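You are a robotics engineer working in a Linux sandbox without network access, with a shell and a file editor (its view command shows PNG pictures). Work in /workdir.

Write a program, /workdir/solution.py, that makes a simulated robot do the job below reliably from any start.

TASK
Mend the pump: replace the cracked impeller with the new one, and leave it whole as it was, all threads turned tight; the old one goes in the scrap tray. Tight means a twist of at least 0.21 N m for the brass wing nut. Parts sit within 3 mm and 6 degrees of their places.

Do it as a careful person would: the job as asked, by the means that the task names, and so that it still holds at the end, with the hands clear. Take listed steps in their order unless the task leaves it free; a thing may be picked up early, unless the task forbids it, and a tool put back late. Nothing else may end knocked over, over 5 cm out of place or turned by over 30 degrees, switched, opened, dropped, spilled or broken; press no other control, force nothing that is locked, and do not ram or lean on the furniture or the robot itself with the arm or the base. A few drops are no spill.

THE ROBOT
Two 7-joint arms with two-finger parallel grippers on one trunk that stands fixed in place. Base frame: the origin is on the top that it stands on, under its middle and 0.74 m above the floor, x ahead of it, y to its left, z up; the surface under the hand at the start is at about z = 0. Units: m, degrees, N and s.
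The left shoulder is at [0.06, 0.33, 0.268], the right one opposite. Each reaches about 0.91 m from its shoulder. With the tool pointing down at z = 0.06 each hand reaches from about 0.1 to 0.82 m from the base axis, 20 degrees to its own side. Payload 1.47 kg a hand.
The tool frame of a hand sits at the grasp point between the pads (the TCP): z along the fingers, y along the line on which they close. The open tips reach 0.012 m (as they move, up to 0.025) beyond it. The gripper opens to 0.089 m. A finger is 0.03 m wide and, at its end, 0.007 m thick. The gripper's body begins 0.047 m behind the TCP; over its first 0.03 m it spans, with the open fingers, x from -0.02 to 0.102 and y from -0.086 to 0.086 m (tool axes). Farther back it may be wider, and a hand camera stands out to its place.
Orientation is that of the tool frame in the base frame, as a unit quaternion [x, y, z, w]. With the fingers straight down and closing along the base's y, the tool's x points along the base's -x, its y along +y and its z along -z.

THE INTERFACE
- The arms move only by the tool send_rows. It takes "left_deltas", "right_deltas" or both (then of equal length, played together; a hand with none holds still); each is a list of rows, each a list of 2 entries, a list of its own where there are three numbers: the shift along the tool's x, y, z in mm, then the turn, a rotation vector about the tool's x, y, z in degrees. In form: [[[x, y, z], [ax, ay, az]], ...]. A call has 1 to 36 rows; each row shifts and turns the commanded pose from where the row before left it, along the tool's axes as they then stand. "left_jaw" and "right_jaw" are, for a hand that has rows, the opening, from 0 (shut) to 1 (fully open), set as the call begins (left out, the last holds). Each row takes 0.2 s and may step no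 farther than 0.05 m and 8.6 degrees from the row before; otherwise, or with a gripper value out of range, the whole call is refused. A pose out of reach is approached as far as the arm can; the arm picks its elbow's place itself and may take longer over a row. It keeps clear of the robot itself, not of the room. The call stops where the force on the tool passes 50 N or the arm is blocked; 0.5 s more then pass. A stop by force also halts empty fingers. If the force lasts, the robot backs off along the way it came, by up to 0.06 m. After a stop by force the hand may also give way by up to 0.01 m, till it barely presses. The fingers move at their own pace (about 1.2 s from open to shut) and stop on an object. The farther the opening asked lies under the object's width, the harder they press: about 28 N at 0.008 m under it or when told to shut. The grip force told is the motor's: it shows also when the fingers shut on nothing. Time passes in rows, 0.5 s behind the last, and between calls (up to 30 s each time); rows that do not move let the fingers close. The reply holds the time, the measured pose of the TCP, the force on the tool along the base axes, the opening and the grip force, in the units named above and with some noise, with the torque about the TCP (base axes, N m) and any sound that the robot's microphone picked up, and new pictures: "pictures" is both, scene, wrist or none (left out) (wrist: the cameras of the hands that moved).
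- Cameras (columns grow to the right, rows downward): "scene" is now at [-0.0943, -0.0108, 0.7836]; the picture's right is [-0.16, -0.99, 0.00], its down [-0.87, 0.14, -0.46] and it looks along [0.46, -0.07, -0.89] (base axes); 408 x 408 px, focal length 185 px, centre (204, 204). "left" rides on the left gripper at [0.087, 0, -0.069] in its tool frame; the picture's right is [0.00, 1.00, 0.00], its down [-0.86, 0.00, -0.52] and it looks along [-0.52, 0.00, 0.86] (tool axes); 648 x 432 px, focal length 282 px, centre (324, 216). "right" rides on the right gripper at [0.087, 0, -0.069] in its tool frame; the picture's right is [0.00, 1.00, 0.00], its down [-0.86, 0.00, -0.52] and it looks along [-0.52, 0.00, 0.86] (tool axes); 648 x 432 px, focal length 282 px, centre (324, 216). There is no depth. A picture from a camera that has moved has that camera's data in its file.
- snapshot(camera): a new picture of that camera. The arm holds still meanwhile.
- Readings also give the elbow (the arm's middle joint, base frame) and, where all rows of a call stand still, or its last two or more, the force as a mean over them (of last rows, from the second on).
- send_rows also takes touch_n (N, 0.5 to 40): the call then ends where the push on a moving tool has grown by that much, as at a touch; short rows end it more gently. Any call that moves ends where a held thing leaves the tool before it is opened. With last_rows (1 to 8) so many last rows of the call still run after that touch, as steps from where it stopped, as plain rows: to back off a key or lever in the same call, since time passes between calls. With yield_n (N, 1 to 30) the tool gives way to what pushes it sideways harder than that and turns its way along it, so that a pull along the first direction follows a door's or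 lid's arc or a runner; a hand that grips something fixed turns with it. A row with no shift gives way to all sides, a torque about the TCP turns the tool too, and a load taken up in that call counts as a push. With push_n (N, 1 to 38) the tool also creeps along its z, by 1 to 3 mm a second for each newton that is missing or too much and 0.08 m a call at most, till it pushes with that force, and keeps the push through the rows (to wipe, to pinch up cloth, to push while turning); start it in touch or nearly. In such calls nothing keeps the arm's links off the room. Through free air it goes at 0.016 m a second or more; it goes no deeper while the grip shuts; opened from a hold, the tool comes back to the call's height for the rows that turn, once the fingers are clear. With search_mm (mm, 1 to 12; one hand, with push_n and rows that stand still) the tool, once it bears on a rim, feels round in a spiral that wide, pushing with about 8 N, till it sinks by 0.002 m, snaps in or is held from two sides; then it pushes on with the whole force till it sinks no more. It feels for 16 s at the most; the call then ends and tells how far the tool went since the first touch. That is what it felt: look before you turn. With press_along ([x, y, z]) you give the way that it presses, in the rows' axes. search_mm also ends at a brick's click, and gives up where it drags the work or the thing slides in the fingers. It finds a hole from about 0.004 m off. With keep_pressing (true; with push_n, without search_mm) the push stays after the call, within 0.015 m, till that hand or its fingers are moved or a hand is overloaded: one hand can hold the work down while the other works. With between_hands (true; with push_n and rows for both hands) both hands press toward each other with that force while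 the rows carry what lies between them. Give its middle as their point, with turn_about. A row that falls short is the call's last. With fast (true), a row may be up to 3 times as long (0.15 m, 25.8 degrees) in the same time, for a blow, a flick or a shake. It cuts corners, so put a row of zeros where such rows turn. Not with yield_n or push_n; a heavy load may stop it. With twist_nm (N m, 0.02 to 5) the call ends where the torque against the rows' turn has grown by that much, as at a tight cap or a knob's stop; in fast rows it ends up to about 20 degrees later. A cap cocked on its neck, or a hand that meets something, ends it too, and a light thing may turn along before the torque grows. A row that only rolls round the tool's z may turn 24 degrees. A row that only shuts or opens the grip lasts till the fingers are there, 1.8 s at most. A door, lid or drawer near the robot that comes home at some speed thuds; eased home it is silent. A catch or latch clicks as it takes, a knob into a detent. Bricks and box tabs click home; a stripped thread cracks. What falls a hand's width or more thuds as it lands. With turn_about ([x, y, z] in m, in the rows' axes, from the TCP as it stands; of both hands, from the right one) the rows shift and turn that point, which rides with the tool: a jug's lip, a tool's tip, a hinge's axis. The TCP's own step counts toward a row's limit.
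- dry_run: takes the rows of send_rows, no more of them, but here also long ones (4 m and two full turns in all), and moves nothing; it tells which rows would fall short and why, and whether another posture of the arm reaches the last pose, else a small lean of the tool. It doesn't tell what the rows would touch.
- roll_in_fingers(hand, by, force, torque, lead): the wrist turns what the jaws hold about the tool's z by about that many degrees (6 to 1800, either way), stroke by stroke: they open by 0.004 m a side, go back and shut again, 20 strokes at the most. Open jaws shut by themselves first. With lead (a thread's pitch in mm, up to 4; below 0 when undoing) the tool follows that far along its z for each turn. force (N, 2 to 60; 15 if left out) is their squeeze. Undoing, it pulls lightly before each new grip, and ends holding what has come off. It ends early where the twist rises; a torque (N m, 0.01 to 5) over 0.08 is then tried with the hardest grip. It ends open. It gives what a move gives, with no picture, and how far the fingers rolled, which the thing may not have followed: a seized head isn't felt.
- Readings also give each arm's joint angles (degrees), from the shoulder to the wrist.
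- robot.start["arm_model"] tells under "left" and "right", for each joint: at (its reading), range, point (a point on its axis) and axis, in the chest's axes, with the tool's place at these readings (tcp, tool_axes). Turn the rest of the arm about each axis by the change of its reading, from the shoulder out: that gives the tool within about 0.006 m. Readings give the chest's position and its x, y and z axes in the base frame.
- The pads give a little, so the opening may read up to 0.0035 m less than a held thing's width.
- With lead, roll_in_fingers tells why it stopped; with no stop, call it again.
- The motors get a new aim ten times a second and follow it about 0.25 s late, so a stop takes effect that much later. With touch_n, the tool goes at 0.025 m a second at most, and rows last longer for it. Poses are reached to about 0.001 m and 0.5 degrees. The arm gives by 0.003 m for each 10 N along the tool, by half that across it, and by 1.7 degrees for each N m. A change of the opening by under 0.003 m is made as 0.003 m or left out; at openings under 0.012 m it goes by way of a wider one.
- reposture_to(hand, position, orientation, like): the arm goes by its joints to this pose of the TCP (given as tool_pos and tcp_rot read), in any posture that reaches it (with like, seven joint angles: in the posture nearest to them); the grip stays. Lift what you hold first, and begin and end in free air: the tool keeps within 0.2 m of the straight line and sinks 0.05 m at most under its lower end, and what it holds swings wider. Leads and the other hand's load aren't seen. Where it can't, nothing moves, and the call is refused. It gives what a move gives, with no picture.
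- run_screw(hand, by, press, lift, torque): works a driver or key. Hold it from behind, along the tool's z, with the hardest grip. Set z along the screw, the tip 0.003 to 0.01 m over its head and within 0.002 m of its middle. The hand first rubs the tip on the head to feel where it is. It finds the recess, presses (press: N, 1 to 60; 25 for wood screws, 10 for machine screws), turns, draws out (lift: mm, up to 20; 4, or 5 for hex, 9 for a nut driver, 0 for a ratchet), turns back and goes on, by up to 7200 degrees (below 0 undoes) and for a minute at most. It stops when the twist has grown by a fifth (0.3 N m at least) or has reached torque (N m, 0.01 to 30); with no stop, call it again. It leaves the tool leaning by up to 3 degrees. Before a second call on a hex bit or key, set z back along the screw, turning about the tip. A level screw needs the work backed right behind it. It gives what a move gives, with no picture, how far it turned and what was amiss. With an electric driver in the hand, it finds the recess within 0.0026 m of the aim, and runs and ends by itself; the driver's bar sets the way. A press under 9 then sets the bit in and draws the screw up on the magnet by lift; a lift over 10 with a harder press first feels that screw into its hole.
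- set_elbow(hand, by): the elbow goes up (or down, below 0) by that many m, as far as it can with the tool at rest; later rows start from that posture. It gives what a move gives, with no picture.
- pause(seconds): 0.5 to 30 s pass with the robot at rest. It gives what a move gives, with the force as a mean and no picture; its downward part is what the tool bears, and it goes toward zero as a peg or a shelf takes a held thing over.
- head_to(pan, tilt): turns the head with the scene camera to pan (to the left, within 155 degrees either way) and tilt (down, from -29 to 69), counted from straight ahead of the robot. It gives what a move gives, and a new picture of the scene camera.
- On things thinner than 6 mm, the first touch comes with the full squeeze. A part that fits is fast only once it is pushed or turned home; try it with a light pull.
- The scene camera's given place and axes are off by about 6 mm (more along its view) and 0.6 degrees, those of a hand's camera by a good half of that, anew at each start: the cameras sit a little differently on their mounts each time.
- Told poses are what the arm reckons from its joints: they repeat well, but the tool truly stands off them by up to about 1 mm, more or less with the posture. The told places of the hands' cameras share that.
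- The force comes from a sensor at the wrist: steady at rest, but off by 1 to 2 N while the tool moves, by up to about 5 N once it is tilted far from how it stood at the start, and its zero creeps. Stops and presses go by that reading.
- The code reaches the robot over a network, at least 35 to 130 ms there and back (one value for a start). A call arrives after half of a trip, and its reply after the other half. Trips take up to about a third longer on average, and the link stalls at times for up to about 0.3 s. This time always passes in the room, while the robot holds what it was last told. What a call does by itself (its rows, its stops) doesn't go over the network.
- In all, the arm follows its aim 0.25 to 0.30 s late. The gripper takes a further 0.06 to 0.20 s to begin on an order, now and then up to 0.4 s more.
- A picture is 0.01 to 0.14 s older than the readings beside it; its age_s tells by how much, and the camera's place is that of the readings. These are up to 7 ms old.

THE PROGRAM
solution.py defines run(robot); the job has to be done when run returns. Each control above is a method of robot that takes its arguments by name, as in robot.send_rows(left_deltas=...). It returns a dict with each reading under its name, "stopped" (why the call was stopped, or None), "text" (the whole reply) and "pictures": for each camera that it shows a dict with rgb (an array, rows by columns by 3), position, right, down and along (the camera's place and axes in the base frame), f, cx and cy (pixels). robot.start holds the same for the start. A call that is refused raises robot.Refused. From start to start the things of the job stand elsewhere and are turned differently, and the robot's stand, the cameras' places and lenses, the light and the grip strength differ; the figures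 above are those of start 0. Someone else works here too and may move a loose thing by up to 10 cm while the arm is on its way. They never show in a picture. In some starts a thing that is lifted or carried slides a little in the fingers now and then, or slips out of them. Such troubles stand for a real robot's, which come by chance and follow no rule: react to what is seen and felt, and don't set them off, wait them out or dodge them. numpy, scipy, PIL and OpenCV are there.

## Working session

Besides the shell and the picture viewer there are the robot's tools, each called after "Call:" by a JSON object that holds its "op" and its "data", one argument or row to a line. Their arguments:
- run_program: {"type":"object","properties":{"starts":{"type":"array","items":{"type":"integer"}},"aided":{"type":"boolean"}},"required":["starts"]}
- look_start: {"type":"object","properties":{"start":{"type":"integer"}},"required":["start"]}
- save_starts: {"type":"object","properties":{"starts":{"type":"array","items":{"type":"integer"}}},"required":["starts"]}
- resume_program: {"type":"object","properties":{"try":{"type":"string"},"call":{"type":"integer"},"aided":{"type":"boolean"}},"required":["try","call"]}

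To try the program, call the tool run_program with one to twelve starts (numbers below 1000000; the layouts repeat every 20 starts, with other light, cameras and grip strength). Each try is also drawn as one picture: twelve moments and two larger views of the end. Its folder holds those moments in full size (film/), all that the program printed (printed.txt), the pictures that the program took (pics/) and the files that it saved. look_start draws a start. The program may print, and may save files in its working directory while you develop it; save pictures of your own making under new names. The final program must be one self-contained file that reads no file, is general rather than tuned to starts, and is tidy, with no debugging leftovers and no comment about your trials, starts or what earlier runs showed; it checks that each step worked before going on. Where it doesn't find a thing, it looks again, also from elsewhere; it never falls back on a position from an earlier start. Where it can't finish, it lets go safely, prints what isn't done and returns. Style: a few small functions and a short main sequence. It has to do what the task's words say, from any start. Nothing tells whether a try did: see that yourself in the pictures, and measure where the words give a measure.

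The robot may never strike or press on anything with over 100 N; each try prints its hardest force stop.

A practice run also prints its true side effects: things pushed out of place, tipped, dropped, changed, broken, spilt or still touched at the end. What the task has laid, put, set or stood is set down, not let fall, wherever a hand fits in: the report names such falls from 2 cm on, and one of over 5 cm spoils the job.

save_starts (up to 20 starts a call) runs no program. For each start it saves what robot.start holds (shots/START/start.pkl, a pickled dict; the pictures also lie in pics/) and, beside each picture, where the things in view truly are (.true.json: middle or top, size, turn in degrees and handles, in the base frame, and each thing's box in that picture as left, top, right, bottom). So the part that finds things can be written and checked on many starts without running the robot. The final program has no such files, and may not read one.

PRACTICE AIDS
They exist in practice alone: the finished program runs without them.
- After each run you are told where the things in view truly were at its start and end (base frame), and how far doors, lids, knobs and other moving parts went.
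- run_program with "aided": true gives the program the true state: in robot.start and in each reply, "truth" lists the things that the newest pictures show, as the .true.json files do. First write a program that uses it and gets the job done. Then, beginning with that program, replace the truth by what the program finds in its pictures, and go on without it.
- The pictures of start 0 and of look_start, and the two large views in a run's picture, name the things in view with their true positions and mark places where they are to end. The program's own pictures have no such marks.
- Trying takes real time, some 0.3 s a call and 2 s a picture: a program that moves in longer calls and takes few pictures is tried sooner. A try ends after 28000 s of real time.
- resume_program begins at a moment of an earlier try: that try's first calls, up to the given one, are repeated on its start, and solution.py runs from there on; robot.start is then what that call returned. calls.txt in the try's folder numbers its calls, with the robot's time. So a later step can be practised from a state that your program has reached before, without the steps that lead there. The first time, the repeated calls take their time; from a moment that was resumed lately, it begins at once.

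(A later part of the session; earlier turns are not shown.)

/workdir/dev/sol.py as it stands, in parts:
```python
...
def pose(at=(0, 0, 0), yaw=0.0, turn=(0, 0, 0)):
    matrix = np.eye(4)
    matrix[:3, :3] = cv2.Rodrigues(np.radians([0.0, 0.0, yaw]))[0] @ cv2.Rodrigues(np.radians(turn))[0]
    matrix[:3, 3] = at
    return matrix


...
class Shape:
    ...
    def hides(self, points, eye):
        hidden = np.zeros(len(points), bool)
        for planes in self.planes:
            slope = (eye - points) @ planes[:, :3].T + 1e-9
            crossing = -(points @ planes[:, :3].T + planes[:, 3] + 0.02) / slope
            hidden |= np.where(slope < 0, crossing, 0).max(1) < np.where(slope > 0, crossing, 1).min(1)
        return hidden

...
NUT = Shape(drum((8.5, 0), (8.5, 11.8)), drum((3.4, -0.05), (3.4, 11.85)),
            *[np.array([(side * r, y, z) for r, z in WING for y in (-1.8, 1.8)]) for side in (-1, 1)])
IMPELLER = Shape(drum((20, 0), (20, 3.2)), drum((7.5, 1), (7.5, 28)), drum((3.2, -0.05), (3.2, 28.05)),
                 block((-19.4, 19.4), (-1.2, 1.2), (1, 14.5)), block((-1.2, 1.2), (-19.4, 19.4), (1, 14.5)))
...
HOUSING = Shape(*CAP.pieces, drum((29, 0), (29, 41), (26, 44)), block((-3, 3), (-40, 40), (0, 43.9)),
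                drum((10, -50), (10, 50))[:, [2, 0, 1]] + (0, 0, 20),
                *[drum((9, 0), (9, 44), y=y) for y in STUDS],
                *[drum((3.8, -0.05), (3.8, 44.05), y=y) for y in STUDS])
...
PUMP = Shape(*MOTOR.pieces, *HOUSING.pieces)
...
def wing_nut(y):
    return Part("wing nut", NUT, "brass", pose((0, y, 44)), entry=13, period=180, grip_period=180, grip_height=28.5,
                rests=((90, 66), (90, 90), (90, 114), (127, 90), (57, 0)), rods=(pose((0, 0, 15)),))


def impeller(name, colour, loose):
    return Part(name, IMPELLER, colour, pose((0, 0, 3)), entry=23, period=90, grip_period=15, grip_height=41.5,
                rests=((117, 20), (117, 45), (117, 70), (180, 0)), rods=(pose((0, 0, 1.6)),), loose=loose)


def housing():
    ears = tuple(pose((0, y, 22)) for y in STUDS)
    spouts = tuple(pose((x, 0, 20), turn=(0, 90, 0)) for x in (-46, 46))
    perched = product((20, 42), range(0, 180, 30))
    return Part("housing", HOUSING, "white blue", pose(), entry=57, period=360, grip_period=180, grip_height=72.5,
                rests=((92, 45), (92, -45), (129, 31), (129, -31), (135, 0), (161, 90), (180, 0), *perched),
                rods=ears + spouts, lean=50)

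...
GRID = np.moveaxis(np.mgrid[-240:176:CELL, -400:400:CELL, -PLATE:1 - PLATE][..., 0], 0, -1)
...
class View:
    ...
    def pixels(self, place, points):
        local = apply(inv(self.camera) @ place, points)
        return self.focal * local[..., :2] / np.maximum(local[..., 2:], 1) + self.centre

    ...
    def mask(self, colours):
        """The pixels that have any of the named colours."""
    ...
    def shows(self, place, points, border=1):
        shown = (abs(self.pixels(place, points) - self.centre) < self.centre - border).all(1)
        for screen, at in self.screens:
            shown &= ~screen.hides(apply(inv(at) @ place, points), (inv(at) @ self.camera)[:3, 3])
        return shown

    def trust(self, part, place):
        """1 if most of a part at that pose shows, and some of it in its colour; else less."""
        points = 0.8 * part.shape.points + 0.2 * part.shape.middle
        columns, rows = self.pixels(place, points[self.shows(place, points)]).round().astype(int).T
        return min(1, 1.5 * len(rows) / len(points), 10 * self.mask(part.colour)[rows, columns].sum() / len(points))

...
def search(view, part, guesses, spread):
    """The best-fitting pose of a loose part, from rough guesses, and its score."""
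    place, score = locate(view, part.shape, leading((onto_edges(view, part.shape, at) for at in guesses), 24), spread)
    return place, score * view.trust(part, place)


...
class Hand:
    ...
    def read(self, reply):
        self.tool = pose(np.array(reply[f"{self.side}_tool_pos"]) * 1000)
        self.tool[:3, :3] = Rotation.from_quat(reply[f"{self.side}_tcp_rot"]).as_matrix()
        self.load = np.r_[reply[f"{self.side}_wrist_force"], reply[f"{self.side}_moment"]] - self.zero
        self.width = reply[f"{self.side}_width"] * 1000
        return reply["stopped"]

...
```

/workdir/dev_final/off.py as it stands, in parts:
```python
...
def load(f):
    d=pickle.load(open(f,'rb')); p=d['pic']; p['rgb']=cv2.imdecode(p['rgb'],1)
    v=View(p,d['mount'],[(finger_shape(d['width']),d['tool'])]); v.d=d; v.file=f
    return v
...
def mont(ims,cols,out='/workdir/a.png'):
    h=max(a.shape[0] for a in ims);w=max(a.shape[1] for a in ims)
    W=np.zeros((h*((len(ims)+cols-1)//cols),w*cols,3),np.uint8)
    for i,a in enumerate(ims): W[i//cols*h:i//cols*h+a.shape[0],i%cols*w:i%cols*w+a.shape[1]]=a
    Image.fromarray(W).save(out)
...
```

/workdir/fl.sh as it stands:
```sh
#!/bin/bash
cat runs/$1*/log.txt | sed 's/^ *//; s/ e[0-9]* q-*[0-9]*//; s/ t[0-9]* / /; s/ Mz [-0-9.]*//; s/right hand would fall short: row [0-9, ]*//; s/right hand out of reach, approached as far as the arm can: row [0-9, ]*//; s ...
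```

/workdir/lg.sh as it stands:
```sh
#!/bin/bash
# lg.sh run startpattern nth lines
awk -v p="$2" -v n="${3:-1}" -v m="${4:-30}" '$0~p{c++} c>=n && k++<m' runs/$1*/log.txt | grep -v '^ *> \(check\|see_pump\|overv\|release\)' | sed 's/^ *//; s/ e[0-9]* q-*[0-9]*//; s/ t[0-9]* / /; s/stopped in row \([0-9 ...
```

Call:
{"op": "run_program", "data": {
  "starts": [103,104],
  "aided": true
}}

```text
start 103: the program ran to its end; ended at 1046 s after 636 calls; force stops 2, the hardest at 50 N; side effects: none; picture: runs/049_start103/film.png
truly, at the start (base frame, m): new impeller middle [0.224, -0.148, 0.023], turned -56.0 degrees; pump housing middle [0.295, 0.08, 0.106], turned -90.0 degrees; brass wing nut middle [0.295, 0.127, 0.129], turned -90.0 degrees; brass wing nut middle [0.295, 0.033, 0.129], turned -90.0 degrees; scrap tray top [0.344, -0.117, 0.013], turned 112.0 degrees; drain pump leaflet middle [0.574, 0.088, 0.133], turned -90.0 degrees; pump motor middle [0.295, 0.08, 0.071], turned -90.0 degrees; green work board middle [0.315, 0.08, 0.005], turned -90.0 degrees; scrap tray middle [0.344, -0.117, 0.02], turned 112.0 degrees
truly, at the end (base frame, m): pump housing middle [0.296, 0.079, 0.106], turned -93.0 degrees; brass wing nut middle [0.298, 0.127, 0.129], turned -24.0 degrees; brass wing nut middle [0.295, 0.033, 0.129], turned -30.0 degrees; cracked impeller middle [0.343, -0.115, 0.027], turned -90.0 degrees; scrap tray top [0.344, -0.117, 0.013], turned 112.0 degrees; pump motor middle [0.296, 0.08, 0.071], turned -92.0 degrees; green work board middle [0.315, 0.08, 0.005], turned -90.0 degrees; scrap tray middle [0.344, -0.117, 0.02], turned 112.0 degrees; yellow t-shirt middle [0.274, 0.614, 0.032], its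 own corners (two of the hem, then the upper outer ends) [[0.185, 0.606, 0.002], [0.259, 0.619, 0.001], [0.318, 0.516, 0.001], [0.215, 0.69, 0.001]], the middle of its top edge [0.361, 0.591, 0.002], 22% lying open; drain pump leaflet middle [0.574, 0.088, 0.133], turned -90.0 degrees
Setback: the wing nut slipped out of the fingers
Setback: the impeller sticks
The pump is mended and the cracked impeller is in the scrap tray.

start 104: the program ran to its end; ended at 1455 s after 843 calls; force stops 0; side effects: none; picture: runs/049_start104/film.png
truly, at the start (base frame, m): new impeller middle [0.244, -0.108, 0.023], turned 168.0 degrees; pump housing middle [0.295, 0.13, 0.106], turned -90.0 degrees; brass wing nut middle [0.295, 0.177, 0.129], turned -90.0 degrees; brass wing nut middle [0.295, 0.083, 0.129], turned -90.0 degrees; scrap tray top [0.361, -0.045, 0.013], turned 122.0 degrees; drain pump leaflet middle [0.57, 0.183, 0.133], turned -90.0 degrees; scrap tray middle [0.361, -0.045, 0.02], turned 122.0 degrees; pump motor middle [0.295, 0.13, 0.071], turned -90.0 degrees; green work board middle [0.315, 0.13, 0.005], turned -90.0 degrees; yellow t-shirt middle [0.274, 0.664, 0.032], its own corners (two of the hem, then the upper outer ends) [[0.185, 0.656, 0.002], [0.259, 0.669, 0.001], [0.318, 0.566, 0.001], [0.215, 0.74, 0.001]], the middle of its top edge [0.361, 0.641, 0.002], 22% lying open
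truly, at the end (base frame, m): pump housing middle [0.297, 0.131, 0.106], turned -90.0 degrees; brass wing nut middle [0.297, 0.177, 0.129], turned -26.0 degrees; brass wing nut middle [0.297, 0.083, 0.129], turned -28.0 degrees; cracked impeller middle [0.359, -0.043, 0.027], turned -89.0 degrees; scrap tray top [0.362, -0.045, 0.013], turned 122.0 degrees; pump motor middle [0.297, 0.13, 0.071], turned -90.0 degrees; green work board middle [0.316, 0.13, 0.005], turned -90.0 degrees; scrap tray middle [0.362, -0.045, 0.02], turned 122.0 degrees; yellow t-shirt middle [0.274, 0.664, 0.032], its own corners (two of the hem, then the upper outer ends) [[0.185, 0.656, 0.002], [0.259, 0.669, 0.001], [0.318, 0.566, 0.001], [0.215, 0.74, 0.001]], the middle of its top edge [0.361, 0.641, 0.002], 22% lying open; drain pump leaflet middle [0.57, 0.183, 0.133], turned -90.0 degrees
Setback: the new impeller is not to be seen
Setback: the new impeller is not to be seen
Setback: the fingers missed the wing nut
The pump is mended and the cracked impeller is in the scrap tray.
```

```bash
cd /workdir && ./lg.sh 049_start103 '> scrap_impeller' 1 125 210 | grep -v 'locate\|dry\|LOOK\|on_pump\|see_pump'
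```

```text
> scrap_impeller #252 . cracked impeller
#253 move <227.4 -37.5 176.9 y-0.2 t0.3> F 0.1 -0.2 0.3 Mz 0.01 w60.0 g0
#254 move <295.8 78.4 176.3 y0.3 t0.2> F 0.0 0.0 0.1 Mz 0.0 w60.0 g0
#255 feel <295.4 78.9 164.6 y0.3 t0.2> F 0.0 -0.1 0.0 Mz 0.02 w60.0 g0
> pump_held_down #256 .
#257 Lmove <295.2 223.9 232.9 y-90.1 t49.8> F -0.5 -0.7 0.3 Mz 0.02 w29.6 g0
#258 Lmove <295.9 183.5 143.1 y-89.8 t50.1> F -0.4 -0.6 0.0 Mz 0.01 w29.6 g0
#259 Lfeel <295.5 137.7 106.7 y-90.0 t50.2> F -0.5 -0.7 0.0 Mz 0.02 w29.6 g0
#260 Lshift <295.5 137.9 105.7 y-90.0 t50.2> F -0.4 -0.6 -0.2 Mz 0.01 w29.6 g0
#261 Ljaws <295.4 137.9 105.7 y-90.0 t50.2> F -0.9 -0.9 0.1 Mz -0.03 w5.6 g27
#262 Lshift <295.4 137.9 105.7 y-90.1 t50.3> F -4.8 0.5 9.4 Mz -0.07 w5.6 g28
#263 Lshift <295.5 138.0 105.6 y-90.2 t50.5> F -7.1 1.2 15.8 Mz -0.13 w5.6 g27
#264 Lshift <295.2 138.0 104.6 y-90.1 t50.8> F -6.8 1.2 19.1 Mz -0.12 w5.6 g28
#265 Lshift <295.4 137.8 103.0 y-89.9 t50.9> F -5.4 0.6 19.7 Mz -0.07 w5.6 g27
#266 Lshift <295.3 137.8 102.3 y-90.0 t51.0> F -5.6 1.0 24.5 Mz -0.09 w5.6 g28
#267 Lshift <295.4 137.8 102.3 y-90.1 t51.0> F -8.3 -0.9 31.0 Mz -0.05 w5.6 g27
> grip #267 . cracked impeller
#269 move <295.3 77.8 164.9 y0.3 t0.4> F -0.2 -0.2 -0.1 Mz 0.0 w29.2 g0 L -7.9 -1.0 30.9
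#270 feel <296.1 78.4 144.9 y0.3 t0.3> F -0.2 -0.1 0.3 Mz 0.01 w29.2 g0 L -7.8 -1.3 30.5
#271 feel <294.8 78.4 119.7 y0.3 t0.3> F 0.2 0.0 0.0 Mz 0.0 w29.2 g0 L -7.5 -0.8 30.5
#272 shift <296.0 78.4 119.8 y0.3 t0.3> F 0.1 -0.4 0.1 Mz 0.01 w29.2 g0 L -7.2 -1.2 30.2
#273 jaws <295.9 78.6 119.9 y0.3 t0.3> F 0.1 0.7 0.0 Mz 0.01 w14.8 g28 L -6.9 -0.7 30.3
#274 shift <296.0 78.6 119.9 y0.3 t0.3> F 1.2 2.3 -4.1 Mz -0.01 w14.8 g28 L -6.4 -1.5 29.4
#275 shift <295.9 78.6 120.0 y0.3 t0.4> F -0.3 -0.4 0.0 Mz 0.0 w14.8 g28  stopped in row 3 (left hand): the force on the tool passed its limit at 50 N (the readings are from after the stop); the commanded pose 
#276 Lshift <297.4 137.5 107.7 y-90.0 t50.7> F -1.1 1.5 -17.3 Mz -0.05 w5.6 g28 
#277 Ljaws <299.2 136.5 113.4 y-90.0 t51.2> F -0.2 -0.5 0.2 Mz -0.03 w30.0 g0 
#278 Lmove <296.0 184.2 141.9 y-90.0 t50.1> F -0.2 -0.7 -0.1 Mz -0.03 w30.0 g0 
#279 Lmove <295.4 224.0 234.0 y-90.0 t50.1> F -0.4 -0.6 -0.2 Mz -0.01 w30.0 g0 
#280 Lmove <369.5 499.9 380.3 y-90.1 t0.3> F -1.3 0.1 -0.1 Mz 0.0 w30.0 g0 
!! scrap_impeller Trouble('the impeller sticks')
> recover #280 .
> free_hand #280 .
#281 feel <296.1 78.3 120.1 y0.2 t0.4> F -1.4 -1.7 0.7 Mz 0.02 w14.8 g28  STOP2 force
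#282 jaws <296.1 78.4 120.1 y0.2 t0.4> F 0.0 -0.1 -0.1 Mz 0.0 w28.8 g0 
#283 feel <295.8 78.4 155.6 y0.2 t0.4> F 0.1 -0.3 0.0 Mz 0.01 w28.8 g0 
#284 move <295.7 77.8 176.6 y0.2 t0.4> F -0.1 0.0 -0.3 Mz 0.0 w28.8 g0 
#285 move <330.0 -169.3 370.0 y0.2 t0.1> F 0.2 -0.1 -0.3 Mz 0.0 w28.8 g0 
#286 move <330.0 -169.3 369.9 y0.2 t0.2> F 0.2 -0.2 -0.1 Mz 0.01 w28.8 g0 
#287 recover <330.0 -170.3 370.2 y0.2 t0.1> F 0.0 -0.1 0.1 Mz 0.01 w28.8 g0 
> follow_pump #287 .
#288 move <236.0 -0.8 274.6 y-0.2 t0.0> F -0.1 -0.1 -0.2 Mz 0.0 w88.4 g0 
> scrap_impeller #289 . cracked impeller
#290 move <296.6 78.3 177.4 y-1.7 t0.1> F 0.1 -0.1 -0.3 Mz 0.01 w59.6 g0 
#291 feel <296.6 78.0 164.1 y-1.7 t0.1> F -0.1 -0.2 0.1 Mz 0.01 w59.6 g0 
> pump_held_down #292 .
#293 Lmove <299.3 223.9 233.2 y-91.6 t49.9> F -0.3 -0.8 0.0 Mz -0.01 w30.0 g0 
#294 Lmove <300.6 183.3 142.9 y-91.6 t49.9> F -0.5 -0.9 0.2 Mz 0.02 w30.0 g0 
#295 Lfeel <299.1 137.5 106.4 y-91.8 t50.3> F -0.3 -0.6 0.2 Mz -0.02 w30.0 g0 
#296 Lshift <299.0 137.4 105.2 y-91.8 t50.3> F -0.7 -0.9 0.4 Mz 0.03 w30.0 g0 
#297 Ljaws <298.4 137.5 104.9 y-91.8 t50.3> F -2.9 -0.6 1.0 Mz -0.02 w5.6 g27 
#298 Lshift <298.5 137.5 104.9 y-92.0 t50.4> F -6.1 0.8 8.1 Mz -0.06 w5.6 g27 
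#299 Lshift <298.5 137.6 104.8 y-91.9 t50.8> F -7.3 1.5 15.7 Mz -0.09 w5.6 g27 
#300 Lshift <298.5 137.7 104.5 y-92.1 t51.1> F -6.7 -1.4 19.1 Mz -0.08 w5.6 g27 
#301 Lshift <298.1 137.4 102.6 y-92.0 t51.1> F -5.6 0.2 19.9 Mz -0.05 w5.6 g28 
#302 Lshift <298.2 137.5 102.3 y-92.0 t51.5> F -1.5 -0.2 0.8 Mz 0.02 w5.6 g27  stopped in row 3 (left hand): the force on the tool passed its limit at 50 N (the readings are from after the stop); the commanded 
> grip #302 . cracked impeller
#304 move <296.7 78.1 164.2 y-0.7 t0.2> F 0.0 -0.1 -0.1 Mz 0.01 w28.4 g0 
#305 feel <298.0 78.0 145.1 y-0.7 t0.1> F 0.1 -0.2 -0.1 Mz 0.01 w28.4 g0 
#306 feel <296.5 77.9 120.2 y-1.3 t0.3> F -0.1 0.1 0.1 Mz 0.01 w28.4 g0 
#307 shift <296.5 78.0 120.4 y-1.3 t0.4> F -0.2 0.0 0.1 Mz 0.01 w28.4 g0 
#308 shift <297.2 79.2 120.1 y-1.3 t0.4> F 0.1 0.2 0.0 Mz 0.01 w28.4 g0 
#309 shift <297.0 77.7 120.0 y-1.3 t0.4> F 0.0 0.2 0.0 Mz 0.01 w28.4 g0 
#310 jaws <297.0 77.8 120.0 y-1.3 t0.4> F 0.0 0.5 -0.1 Mz 0.0 w14.8 g28 
#311 shift <297.0 77.8 120.0 y-1.3 t0.4> F 0.9 1.9 -5.3 Mz 0.0 w14.8 g28 
#312 shift <296.9 77.6 120.0 y-1.3 t0.3> F 2.2 4.4 -11.6 Mz 0.0 w14.8 g28 
#313 shift <296.5 77.2 120.1 y-1.3 t0.4> F 2.3 3.3 -14.2 Mz 0.0 w14.8 g28 
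#314 shift <296.1 76.9 120.3 y-1.3 t0.3> F 1.2 2.5 -16.5 Mz 0.0 w14.8 g28 
#315 shift <297.1 78.2 125.2 y-1.1 t0.2> F -0.9 -0.2 -16.5 Mz 0.0 w14.8 g28 
#316 shift <297.5 78.6 134.1 y-1.1 t0.1> F -0.9 -2.0 -15.4 Mz 0.03 w14.8 g28 
#317 shift <298.0 79.4 141.7 y-1.1 t0.2> F -2.6 -4.2 -7.0 Mz 0.01 w14.8 g28 
#318 shift <298.2 80.1 146.6 y-1.3 t0.5> F 0.1 0.0 0.0 Mz 0.01 w14.8 g28 
#319 shift <298.2 79.4 145.7 y-1.3 t0.5> F -0.2 0.1 -0.2 Mz 0.01 w14.8 g28 
#320 shift <297.9 79.2 147.8 y-1.3 t0.5> F -0.1 0.0 -0.1 Mz 0.0 w14.8 g28 
#321 Ljaws <298.3 137.7 102.0 y-91.9 t51.4> F -0.3 -0.5 0.1 Mz -0.01 w30.0 g0 
#322 Lmove <300.0 183.7 143.5 y-91.7 t50.0> F -0.5 -0.6 0.2 Mz 0.01 w30.0 g0 
#323 Lmove <301.0 224.6 232.8 y-91.4 t50.1> F -0.2 -0.8 0.2 Mz -0.02 w30.0 g0 
#324 Lmove <370.7 498.9 380.1 y-90.2 t0.1> F -1.4 0.1 0.0 Mz 0.0 w30.0 g0 
> find_tray #324 .
#325 move <297.6 78.4 186.9 y-1.3 t0.4> F -0.1 0.1 0.2 Mz 0.01 w14.8 g28 
#326 move <237.2 -1.5 275.5 y0.2 t0.3> F -0.2 0.2 -0.2 Mz 0.0 w14.8 g28 
= find_tray <343.0 -116.9 13.0 y0.0 t0.0>
> set_down #327 . <343.0 -116.9 13.0 y0.0 t0.0>
#328 move <342.5 -117.2 193.1 y-0.5 t0.4> F -0.3 0.2 -0.1 Mz 0.01 w14.8 g28 
#329 feel <342.5 -116.5 91.3 y-0.5 t0.4> F -0.1 0.1 -0.1 Mz 0.0 w14.8 g28 
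> see_grasp #330 . .
= see_grasp True
#331 feel <343.4 -116.2 55.0 y-1.0 t0.4> F -0.3 0.1 0.4 Mz 0.01 w14.8 g28  STOP14 force
#332 jaws <343.4 -116.2 54.9 y-1.0 t0.4> F -0.3 0.0 -0.2 Mz 0.01 w28.8 g0 
#333 feel <343.1 -116.3 90.1 y-1.0 t0.5> F -0.3 0.2 0.0 Mz 0.0 w28.8 g0 
> in_tray #333 . cracked impeller
> find #333 . cracked impeller
> look_at #333 . cracked impeller <343.0 -116.9 13.0 y0.0 t0.0>
> cramped #333 . .
= cramped False
```

```bash
cd /workdir && ./fl.sh 049_start104 | awk '/> fit_impeller/{c++} c>=1' | grep -v 'feel\|cramped' | head -70
```

```text
> fit_impeller #303 . new impeller
> on_pump #303 . new impeller
= on_pump False
> slip_on #303 . new impeller 44.00
> pick_up #303 . new impeller
['IMPELLER'] 6 (<103.6 324.5 -0.0 y2.6 t0.0>, 0.43)
['IMPELLER'] 6 (<246.1 -113.3 -0.0 y-12.5 t0.0>, 0.66)
> look_at #305 . new impeller <246.1 -113.3 -0.0 y-12.5 t0.0>
['IMPELLER'] 6 (<249.8 -108.0 0.0 y-12.6 t0.0>, 0.43)
['IMPELLER'] 6 (<245.0 -109.0 9.0 y-12.8 t0.0>, 0.68)
['IMPELLER'] 6 (<242.9 -109.3 13.0 y-12.9 t0.0>, 0.68)
['IMPELLER'] 8 (<249.3 -107.3 0.4 y-11.4 t2.5>, 0.49)
['IMPELLER'] 24 (<236.9 -109.1 22.7 y-5.1 t116.5>, 0.49)
['IMPELLER'] 24 (<244.9 -109.2 9.4 y-12.9 t0.4>, 0.69)
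['IMPELLER'] 24 (<243.1 -109.3 12.7 y-12.8 t0.4>, 0.69)
['IMPELLER'] 24 (<108.0 302.7 22.4 y86.8 t114.8>, 0.53)
['IMPELLER'] 24 (<236.5 -15.1 23.9 y-59.6 t123.1>, 0.42)
['IMPELLER'] 24 (<245.9 -113.8 0.1 y-12.9 t1.7>, 0.66)
['IMPELLER'] 24 (<239.6 -102.2 28.0 y-75.6 t178.4>, 0.58)
> look_at #310 . new impeller <245.9 -113.8 0.1 y-12.9 t1.7>
['IMPELLER'] 6 (<244.8 -108.6 9.0 y-12.9 t0.0>, 0.66)
['IMPELLER'] 6 (<242.7 -108.9 13.0 y-12.8 t0.0>, 0.68)
['IMPELLER'] 8 (<248.6 -109.8 0.4 y-15.3 t4.9>, 0.46)
['IMPELLER'] 24 (<247.0 -107.8 0.3 y-10.6 t6.0>, 0.45)
['IMPELLER'] 24 (<244.7 -108.7 9.5 y-12.8 t0.7>, 0.69)
['IMPELLER'] 24 (<243.0 -108.8 12.6 y-12.7 t0.7>, 0.70)
> look_at #314 . new impeller <239.6 -102.2 28.0 y-75.6 t178.4>
['IMPELLER'] 6 (<250.2 -108.8 0.0 y-102.4 t0.0>, 0.43)
['IMPELLER'] 6 (<245.0 -109.0 9.0 y-103.1 t0.0>, 0.64)
['IMPELLER'] 6 (<242.8 -108.9 13.0 y-103.0 t0.0>, 0.65)
['IMPELLER'] 24 (<249.4 -110.9 0.4 y-15.5 t4.2>, 0.49)
['IMPELLER'] 24 (<245.0 -109.0 9.3 y-13.1 t0.7>, 0.66)
['IMPELLER'] 24 (<243.1 -108.8 12.7 y-12.9 t0.4>, 0.66)
['IMPELLER'] 6 (<243.4 -108.9 9.0 y-13.6 t0.0>, 0.59)
> look_at #323 . new impeller <243.4 -108.9 9.0 y-13.6 t0.0>
['IMPELLER'] 6 (<244.8 -109.1 9.0 y-12.9 t0.0>, 0.65)
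['IMPELLER'] 6 (<242.7 -109.3 13.0 y-12.9 t0.0>, 0.66)
['IMPELLER'] 6 (<249.7 -108.4 0.0 y-12.1 t0.0>, 0.43)
['IMPELLER'] 8 (<244.9 -109.3 9.3 y-13.0 t0.9>, 0.68)
['IMPELLER'] 24 (<244.8 -109.3 9.4 y-13.1 t0.8>, 0.67)
['IMPELLER'] 24 (<243.0 -109.3 12.6 y-13.0 t0.5>, 0.67)
['IMPELLER'] 24 (<248.6 -110.5 0.5 y-15.2 t4.8>, 0.46)
['IMPELLER'] 24 (<238.6 -27.5 32.2 y-83.0 t119.0>, 0.54)
['IMPELLER'] 24 (<243.4 -109.3 9.1 y-13.6 t2.0>, 0.63)
['IMPELLER'] 24 (<111.3 307.8 22.0 y-253.8 t112.5>, 0.48)
> look_at #328 . new impeller <243.4 -109.3 9.1 y-13.6 t2.0>
['IMPELLER'] 6 (<244.8 -108.7 9.0 y-12.9 t0.0>, 0.69)
['IMPELLER'] 6 (<242.6 -108.9 13.0 y-12.8 t0.0>, 0.65)
['IMPELLER'] 6 (<249.6 -108.0 0.0 y-12.5 t0.0>, 0.44)
['IMPELLER'] 8 (<244.7 -108.8 9.3 y-12.9 t0.7>, 0.70)
['IMPELLER'] 24 (<244.8 -108.9 9.2 y-12.9 t0.8>, 0.70)
['IMPELLER'] 24 (<242.9 -108.9 12.5 y-12.8 t0.5>, 0.68)
['IMPELLER'] 24 (<249.2 -107.4 0.5 y-11.6 t1.9>, 0.49)
['IMPELLER'] 6 (<243.9 -108.9 9.0 y-12.6 t0.0>, 0.73)
> look_at #335 . new impeller <243.9 -108.9 9.0 y-12.6 t0.0>
['IMPELLER'] 6 (<244.8 -108.8 9.0 y-12.7 t0.0>, 0.68)
['IMPELLER'] 6 (<242.7 -109.0 13.0 y-12.8 t0.0>, 0.66)
['IMPELLER'] 6 (<249.7 -108.0 0.0 y-12.7 t0.0>, 0.44)
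['IMPELLER'] 8 (<244.7 -108.9 9.3 y-13.0 t0.7>, 0.69)
['IMPELLER'] 24 (<244.6 -108.9 9.4 y-12.9 t0.6>, 0.69)
['IMPELLER'] 24 (<243.0 -108.9 12.6 y-12.9 t0.5>, 0.69)
['IMPELLER'] 24 (<236.5 -108.5 22.6 y-9.1 t115.9>, 0.45)
['IMPELLER'] 24 (<243.9 -109.2 9.1 y-13.3 t1.5>, 0.74)
['IMPELLER'] 24 (<245.5 -3.5 32.5 y-136.5 t120.9>, 0.46)
> look_at #340 . new impeller <243.9 -109.2 9.1 y-13.3 t1.5>
['IMPELLER'] 6 (<244.9 -109.0 9.0 y-12.7 t0.0>, 0.67)
['IMPELLER'] 6 (<242.8 -109.1 13.0 y-12.5 t0.0>, 0.67)
['IMPELLER'] 6 (<249.8 -108.1 0.0 y-12.2 t0.0>, 0.44)
['IMPELLER'] 8 (<244.9 -109.1 9.4 y-12.8 t0.7>, 0.69)
['IMPELLER'] 24 (<244.9 -109.0 9.4 y-12.8 t0.7>, 0.69)
```

```bash
cd /workdir && grep -c 'passed its limit' runs/0[2-4]*/log.txt | grep -v ':0' | tr '\n' ' '; echo; grep -h 'left hand): the force on the tool passed' runs/*/log.txt | cut -c1-110; cat dev/off.py; cat > t43.py <<'EOF'
import sys; sys.path.insert(0,'/workdir/dev')
from off import *
fs=[f for f in sorted(glob.glob('runs/049_start104/v*.pkl')) if 304<=int(f[-8:-4])<=311]
ims=[]; p=impeller('n','white',1); pl=pose((244.8,-109,9),-12.9)
for f in fs[:2]:
    v=load(f)
    pts=0.8*p.shape.points+0.2*p.shape.middle
    c,r=v.pixels(pl,pts).round().astype(int).T
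    hsv=cv2.cvtColor(v.colours,cv2.COLOR_RGB2HSV)[r,c]
    g=(v.colours@(-1,2,-1)/v.colours.sum(2))[r,c]
    sm=cv2.GaussianBlur(v.rgb/255,(0,0),.8)
    print(f,v.trust(p,pl),np.percentile(hsv,[10,50,90],axis=0).round(2).tolist(),np.percentile(g,[10,50,90]).round(3),(v.colours[200,300]/sm[200,300]))
    ims+=[v.rgb.astype(np.uint8),np.clip(v.colours*255*(0.4+0.6*v.mask('white'))[...,None],0,255).astype(np.uint8)]
mont(ims,2)
EOF
python3 t43.py
```

```text
runs/036_start81/log.txt:1 runs/038_start13/log.txt:5 runs/049_start103/log.txt:2 
      #13 t423 Lrun <344.4 132.0 103.7 y-90.2 t50.7> F 1.2 -0.1 0.1 Mz -0.16 w5.5 g27 e566 q39 stops so far: 1
      #275 t477 shift <295.9 78.6 120.0 y0.3 t0.4> F -0.3 -0.4 0.0 Mz 0.0 w14.8 g28 e547 q-111 stops so far: 1
      #302 t521 Lshift <298.2 137.5 102.3 y-92.0 t51.5> F -1.5 -0.2 0.8 Mz 0.02 w5.6 g27 e563 q38 stops so far
import sys,pickle,glob,json,time,os; sys.path.insert(0,'/workdir/dev')
from sol import *
from PIL import Image
np.set_printoptions(suppress=True,precision=2,linewidth=170)
def load(f):
    d=pickle.load(open(f,'rb')); p=d['pic']; p['rgb']=cv2.imdecode(p['rgb'],1)
    v=View(p,d['mount'],[(finger_shape(d['width']),d['tool'])]); v.d=d; v.file=f
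    return v
def fmt(x): return '<%.1f %.1f %.1f y%.1f t%.1f>' % (*x[:3, 3], yaw_of(x), tilt_of(x))
def truth(v,name): return [t for t in v.d['truth'] or [] if name in t['name'] and 'tilt' in t]
def overlay(v,items,size=300,pad=10,text=''):
    pts=np.vstack([v.pixels(T,v.match(sh,T,2)[0]) for sh,T in items])
    c=np.clip(bounds(pts).mean(0),0,[640,425]); h=min(np.ptp(pts,axis=0).max()/2+pad,300)
    lo=np.maximum(c-h,0).astype(int); hi=(c+h).astype(int); s=size/(2*h)
    a=cv2.resize(v.rgb[lo[1]:hi[1],lo[0]:hi[0]],None,fx=s,fy=s,interpolation=cv2.INTER_CUBIC).clip(0,255).astype(np.uint8)
    for u in ((pts-lo+0.5)*s-0.5): cv2.circle(a,tuple(int(x) for x in u.round()),1,(255,0,255),-1)
    cv2.putText(a,text,(2,12),0,0.4,(255,255,0),1)
    return a
def mont(ims,cols,out='/workdir/a.png'):
    h=max(a.shape[0] for a in ims);w=max(a.shape[1] for a in ims)
    W=np.zeros((h*((len(ims)+cols-1)//cols),w*cols,3),np.uint8)
    for i,a in enumerate(ims): W[i//cols*h:i//cols*h+a.shape[0],i%cols*w:i%cols*w+a.shape[1]]=a
    Image.fromarray(W).save(out)
def masks(v):
    a=np.zeros_like(v.rgb,dtype=np.uint8)
    for c,col in dict(green=(0,90,0),brown=(120,70,30),white=(255,255,255),blue=(0,0,255),red=(255,0,0),brass=(255,255,0)).items(): a[v.mask(c)>0]=col
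    return a
runs/049_start104/v0305.pkl 1 [[128.73, 0.11, 0.39], [149.57, 0.13, 0.52], [170.97, 0.14, 0.8]] [0.05 0.07 0.1 ] [0.96 1.   0.95]
runs/049_start104/v0310.pkl 0.0 [[162.98, 0.2, 0.5], [178.89, 0.23, 0.73], [189.0, 0.26, 0.87]] [0.07 0.08 0.1 ] [0.85 1.   1.  ]
```

View /workdir/a.png

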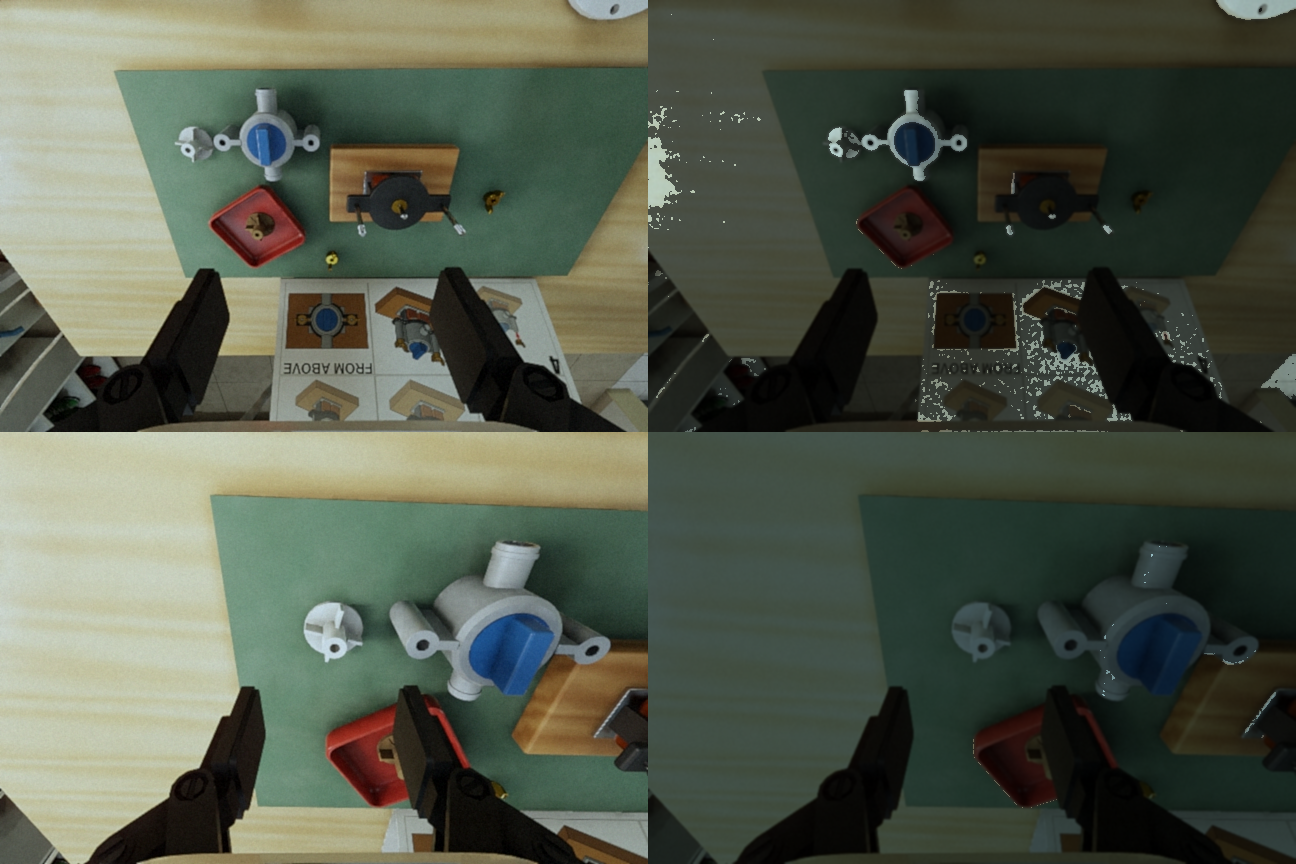

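```bash
cd /workdir && ls shots | tr '\n' ' '; ls shots/3 shots/3/pics; python3 -c "
import json;d=json.load(open('shots/3/pics/000_right.true.json'));print(json.dumps(d)[:1800])"; ls runs/*/v*.pkl | cut -d/ -f2 | sort | uniq -c | awk '$1>20{print $2}' | tr '\n' ' '
```

```text
0 1 10 11 12 13 14 15 16 17 18 19 2 3 4 5 6 7 8 9 shots/3:
pics
start.pkl

shots/3/pics:
000_left.json
000_left.png
000_left.true.json
000_right.json
000_right.png
000_right.true.json
000_scene.json
000_scene.png
000_scene.true.json
{"time_s": 0.0, "things": [{"name": "new impeller", "centre": [0.224, -0.148, 0.023], "size": [0.04, 0.04, 0.028], "yaw": -56.0, "tilt": 0, "foot_top_z": [0.009, 0.037], "box": [299, 0, 326, 10]}, {"name": "pump housing", "centre": [0.295, 0.08, 0.106], "size": [0.112, 0.1, 0.062], "yaw": -90.0, "tilt": 0, "foot_top_z": [0.075, 0.137], "box": [467, 0, 596, 113]}, {"name": "brass wing nut", "centre": [0.295, 0.127, 0.129], "size": [0.032, 0.017, 0.021], "yaw": -90.0, "tilt": 0, "foot_top_z": [0.119, 0.14], "box": [583, 52, 628, 73]}, {"name": "brass wing nut", "centre": [0.295, 0.033, 0.129], "size": [0.032, 0.017, 0.021], "yaw": -90.0, "tilt": 0, "foot_top_z": [0.119, 0.14], "box": [485, 52, 525, 73]}, {"name": "scrap tray", "top": [0.344, -0.117, 0.013], "size": [0.094, 0.094], "yaw": 112.0}, {"name": "drain pump leaflet", "centre": [0.574, 0.088, 0.133], "size": [0.42, 0.193, 0.265], "yaw": -90.0, "tilt": 0, "foot_top_z": [0.0, 0.265], "box": [330, 185, 648, 402]}, {"name": "pump motor", "centre": [0.295, 0.08, 0.071], "size": [0.15, 0.1, 0.123], "yaw": -90.0, "tilt": 0, "foot_top_z": [0.009, 0.132], "box": [424, 9, 606, 102]}, {"name": "scrap tray", "centre": [0.344, -0.117, 0.02], "size": [0.1, 0.1, 0.022], "yaw": 112.0, "tilt": 0, "foot_top_z": [0.009, 0.031], "box":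 [290, 47, 381, 146]}, {"name": "green work board", "centre": [0.315, 0.08, 0.005], "size": [0.62, 0.3, 0.009], "yaw": -90.0, "tilt": 0, "foot_top_z": [0.0, 0.009], "box": [244, 0, 648, 179]}]}
008_start0 009_start1 009_start16 009_start19 009_start2 009_start8 011_start20 011_start21 011_start22 011_start23 011_start26 011_start39 015_start21 017_start28 017_start29 017_start30 017_start31 017_start32 017_start33 018_start34 018_start35 018_start36 018_start37 018_start38 018_start40 018_start41 018_start42 018_start43 018_start44 018_start45 018_start59 021_start32 022_start50 022_start51 023_start60 023_start63 023_start64 023_start65 023_start66 023_start67 024_start63 024_start68 024_start69 024_start70 024_start71 024_start72 024_start73 024_start74 024_start75 024_start76 024_start77 024_start78 027_start79 027_start80 027_start81 027_start82 027_start83 027_start84 027_start85 027_start86 028_start74 030_start74 031_start74 035_start80 036_start81 038_start11 038_start13 038_start3 038_start7 038_start9 039_start10 039_start11 039_start17 039_start19 039_start5 039_start6 039_start7 039_start8 040_start8 041_start19 042_start8 043_start5 044_start87 044_start88 044_start89 044_start90 044_start91 044_start92 044_start93 044_start94 044_start95 044_start96 044_start97 044_start98 045_start1 045_start10 045_start2 045_start3 045_start4 045_start6 045_start7 045_start9 046_start10 047_start10 049_start103 049_start104 
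```

Call:
{"op": "save_starts", "data": {
  "starts": [1000,1001,1002,1003,1004,1005,1006,1007,1008,1009,1010,1011,1012,1013,1014,1015,1016,1017,1018,1019]
}}

```text
shots/1000: start.pkl, pics/000_scene.true.json, pics/000_right.true.json, pics/000_left.true.json
shots/1001: start.pkl, pics/000_scene.true.json, pics/000_right.true.json, pics/000_left.true.json
shots/1002: start.pkl, pics/000_scene.true.json, pics/000_right.true.json, pics/000_left.true.json
shots/1003: start.pkl, pics/000_scene.true.json, pics/000_right.true.json, pics/000_left.true.json
shots/1004: start.pkl, pics/000_scene.true.json, pics/000_right.true.json, pics/000_left.true.json
shots/1005: start.pkl, pics/000_scene.true.json, pics/000_right.true.json, pics/000_left.true.json
shots/1006: start.pkl, pics/000_scene.true.json, pics/000_right.true.json, pics/000_left.true.json
shots/1007: start.pkl, pics/000_scene.true.json, pics/000_right.true.json, pics/000_left.true.json
shots/1008: start.pkl, pics/000_scene.true.json, pics/000_right.true.json, pics/000_left.true.json
shots/1009: start.pkl, pics/000_scene.true.json, pics/000_right.true.json, pics/000_left.true.json
shots/1010: start.pkl, pics/000_scene.true.json, pics/000_right.true.json, pics/000_left.true.json
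shots/1011: start.pkl, pics/000_scene.true.json, pics/000_right.true.json, pics/000_left.true.json
shots/1012: start.pkl, pics/000_scene.true.json, pics/000_right.true.json, pics/000_left.true.json
shots/1013: start.pkl, pics/000_scene.true.json, pics/000_right.true.json, pics/000_left.true.json
shots/1014: start.pkl, pics/000_scene.true.json, pics/000_right.true.json, pics/000_left.true.json
shots/1015: start.pkl, pics/000_scene.true.json, pics/000_right.true.json, pics/000_left.true.json
shots/1016: start.pkl, pics/000_scene.true.json, pics/000_right.true.json, pics/000_left.true.json
shots/1017: start.pkl, pics/000_scene.true.json, pics/000_right.true.json, pics/000_left.true.json
shots/1018: start.pkl, pics/000_scene.true.json, pics/000_right.true.json, pics/000_left.true.json
shots/1019: start.pkl, pics/000_scene.true.json, pics/000_right.true.json, pics/000_left.true.json
```

```bash
cd /workdir && cat > t44.py <<'EOF'
# collect, per view, pixel positions of each class
import sys; sys.path.insert(0,'/workdir/dev')
from off import *
import multiprocessing as mp,re
runs={}
for r in sorted(glob.glob('runs/0*')):
    if r[5:8] in ('017','018','022','023','024','027','038','039','044','045','049') and len(glob.glob(r+'/v*.pkl'))>30: runs[r.split('start')[1]]=r
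P={'new':impeller('new','white',1),'cracked':impeller('c','brown',1),'wing':wing_nut(0),'housing':housing()}
def work(r):
    out=[]; log=open(r+'/log.txt').read().split('\n')
    for f in sorted(glob.glob(r+'/v*.pkl'))[:70]:
        d=pickle.load(open(f,'rb'))
        if d.get('pump') is None: continue
        v=load(f); Pp=d['pump']; px={}
        def add(k,place,pts):
            s=v.shows(place,pts,2)
            if s.sum()>0.6*len(pts) or k in('board','table') and s.sum()>20: px.setdefault(k,[]).append(v.pixels(place,pts[s]).round().astype(int))
        G=GRID[::3,::3].reshape(-1,3); G=G[G[:,0]<150]; G=G[~PUMP.hides(G,(inv(Pp)@v.camera)[:3,3])]
        add('board',Pp,G[(abs(G[:,0]-20)<140)&(abs(G[:,1])<300)&((abs(G[:,0])>55)|(abs(G[:,1])>80))]); add('table',Pp,G[(abs(G[:,0]-20)>165)|(abs(G[:,1])>325)])
        i=next((i for i,l in enumerate(log) if 'LOOK '+f[-9:-4] in l),None)
        name=next((m[1] for l in log[i::-1] for m in [re.search(r'> (?:look_at|on_pump|find) #\d+ \. (\w+)',l)] if m),None) if d['by'] in('look_at','on_pump','find') else None
        if name in P:
            c=[]
            for l in log[i+1:]:
                if 'LOOK' in l: break
                m=re.search(r"\['(NUT|IMPELLER|HOUSING)'\].*-> \(<(\S+) (\S+) (\S+) y(\S+) t(\S+)>, (\S+)\)",l)
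                if m and float(m[6])<2: c.append([float(x) for x in m.groups()[1:]])
            if c and max(x[5] for x in c)>0.6:
                x=max(c,key=lambda x:x[5]); sh=P[name].shape
                add(name,pose(x[:3],x[3]),0.8*sh.points+0.2*sh.middle)
        out.append((f,d['by'],{k:np.vstack(a) for k,a in px.items()}))
    return out
if __name__=='__main__':
    with mp.Pool(2) as p: R=dict(zip(runs,p.map(work,runs.values())))
    pickle.dump(R,open('r44.pk','wb')); print(len(R),sum(map(len,R.values())))
EOF
python3 t44.py; cat > t45.py <<'EOF'
import sys; sys.path.insert(0,'/workdir/dev')
from off import *
import multiprocessing as mp
R=pickle.load(open('r44.pk','rb'))
def work(s):
    o={}
    for f,by,px in R[s]:
        a=cv2.GaussianBlur(cv2.imdecode(pickle.load(open(f,'rb'))['pic']['rgb'],1).astype(np.float32)+1,(0,0),.8)
        for k,p in px.items():
            c=a[p[:,1],p[:,0]]; o.setdefault(k,[]).append(np.median(np.log(c[:,[0,2]]/c[:,1:2]),0))
    return {k:np.array(v) for k,v in o.items()}
with mp.Pool(2) as p: O=dict(zip(R,p.map(work,R)))
for k in ('board','table','new','housing','cracked','wing'):
    m=np.array([np.median(o[k],0) for o in O.values() if k in o]); w=np.array([o[k].std(0) for o in O.values() if k in o and len(o[k])>1])
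    d=np.array([np.median(o[k],0)-np.median(o['board'],0) for o in O.values() if k in o]); e=np.array([np.median(o[k],0)-np.median(o['housing'],0) for o in O.values() if k in o and 'housing' in o])
    print(k,len(m),'mean',m.mean(0),'sd',m.std(0),'min',m.min(0),'max',m.max(0),'within',w.mean(0),'sd vs board',d.std(0),'vs housing',e.std(0))
print({k:np.median(v,0) for k,v in O['104'].items()})
EOF
python3 t45.py
```

```text
71 2835
board 71 mean [-0.22 -0.25] sd [0.05 0.05] min [-0.32 -0.35] max [-0.11 -0.14] within [0.01 0.01] sd vs board [0. 0.] vs housing [0.02 0.01]
table 71 mean [ 0.11 -0.3 ] sd [0.05 0.06] min [-0.02 -0.48] max [ 0.25 -0.14] within [0.03 0.07] sd vs board [0.04 0.04] vs housing [0.04 0.05]
new 64 mean [ 0.02 -0.08] sd [0.04 0.04] min [-0.08 -0.19] max [0.13 0.  ] within [0.   0.01] sd vs board [0.02 0.02] vs housing [0.01 0.03]
housing 70 mean [-0.01 -0.07] sd [0.04 0.04] min [-0.13 -0.17] max [0.1  0.02] within [0.01 0.01] sd vs board [0.02 0.01] vs housing [0. 0.]
cracked 67 mean [ 0.34 -0.56] sd [0.06 0.06] min [ 0.22 -0.73] max [ 0.49 -0.42] within [0.02 0.02] sd vs board [0.03 0.03] vs housing [0.03 0.03]
wing 70 mean [ 0.17 -1.  ] sd [0.06 0.23] min [ 0.04 -1.35] max [ 0.3  -0.46] within [0.04 0.15] sd vs board [0.05 0.22] vs housing [0.05 0.23]
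{'board': array([-0.32, -0.19], dtype=float32), 'table': array([-0.02, -0.15], dtype=float32), 'wing': array([ 0.06, -1.02], dtype=float32), 'housing': array([-0.13, -0.  ], dtype=float32), 'cracked': array([ 0.23, -0.52], dtype=float32), 'new': array([-0.08, -0.  ], dtype=float32)}
```

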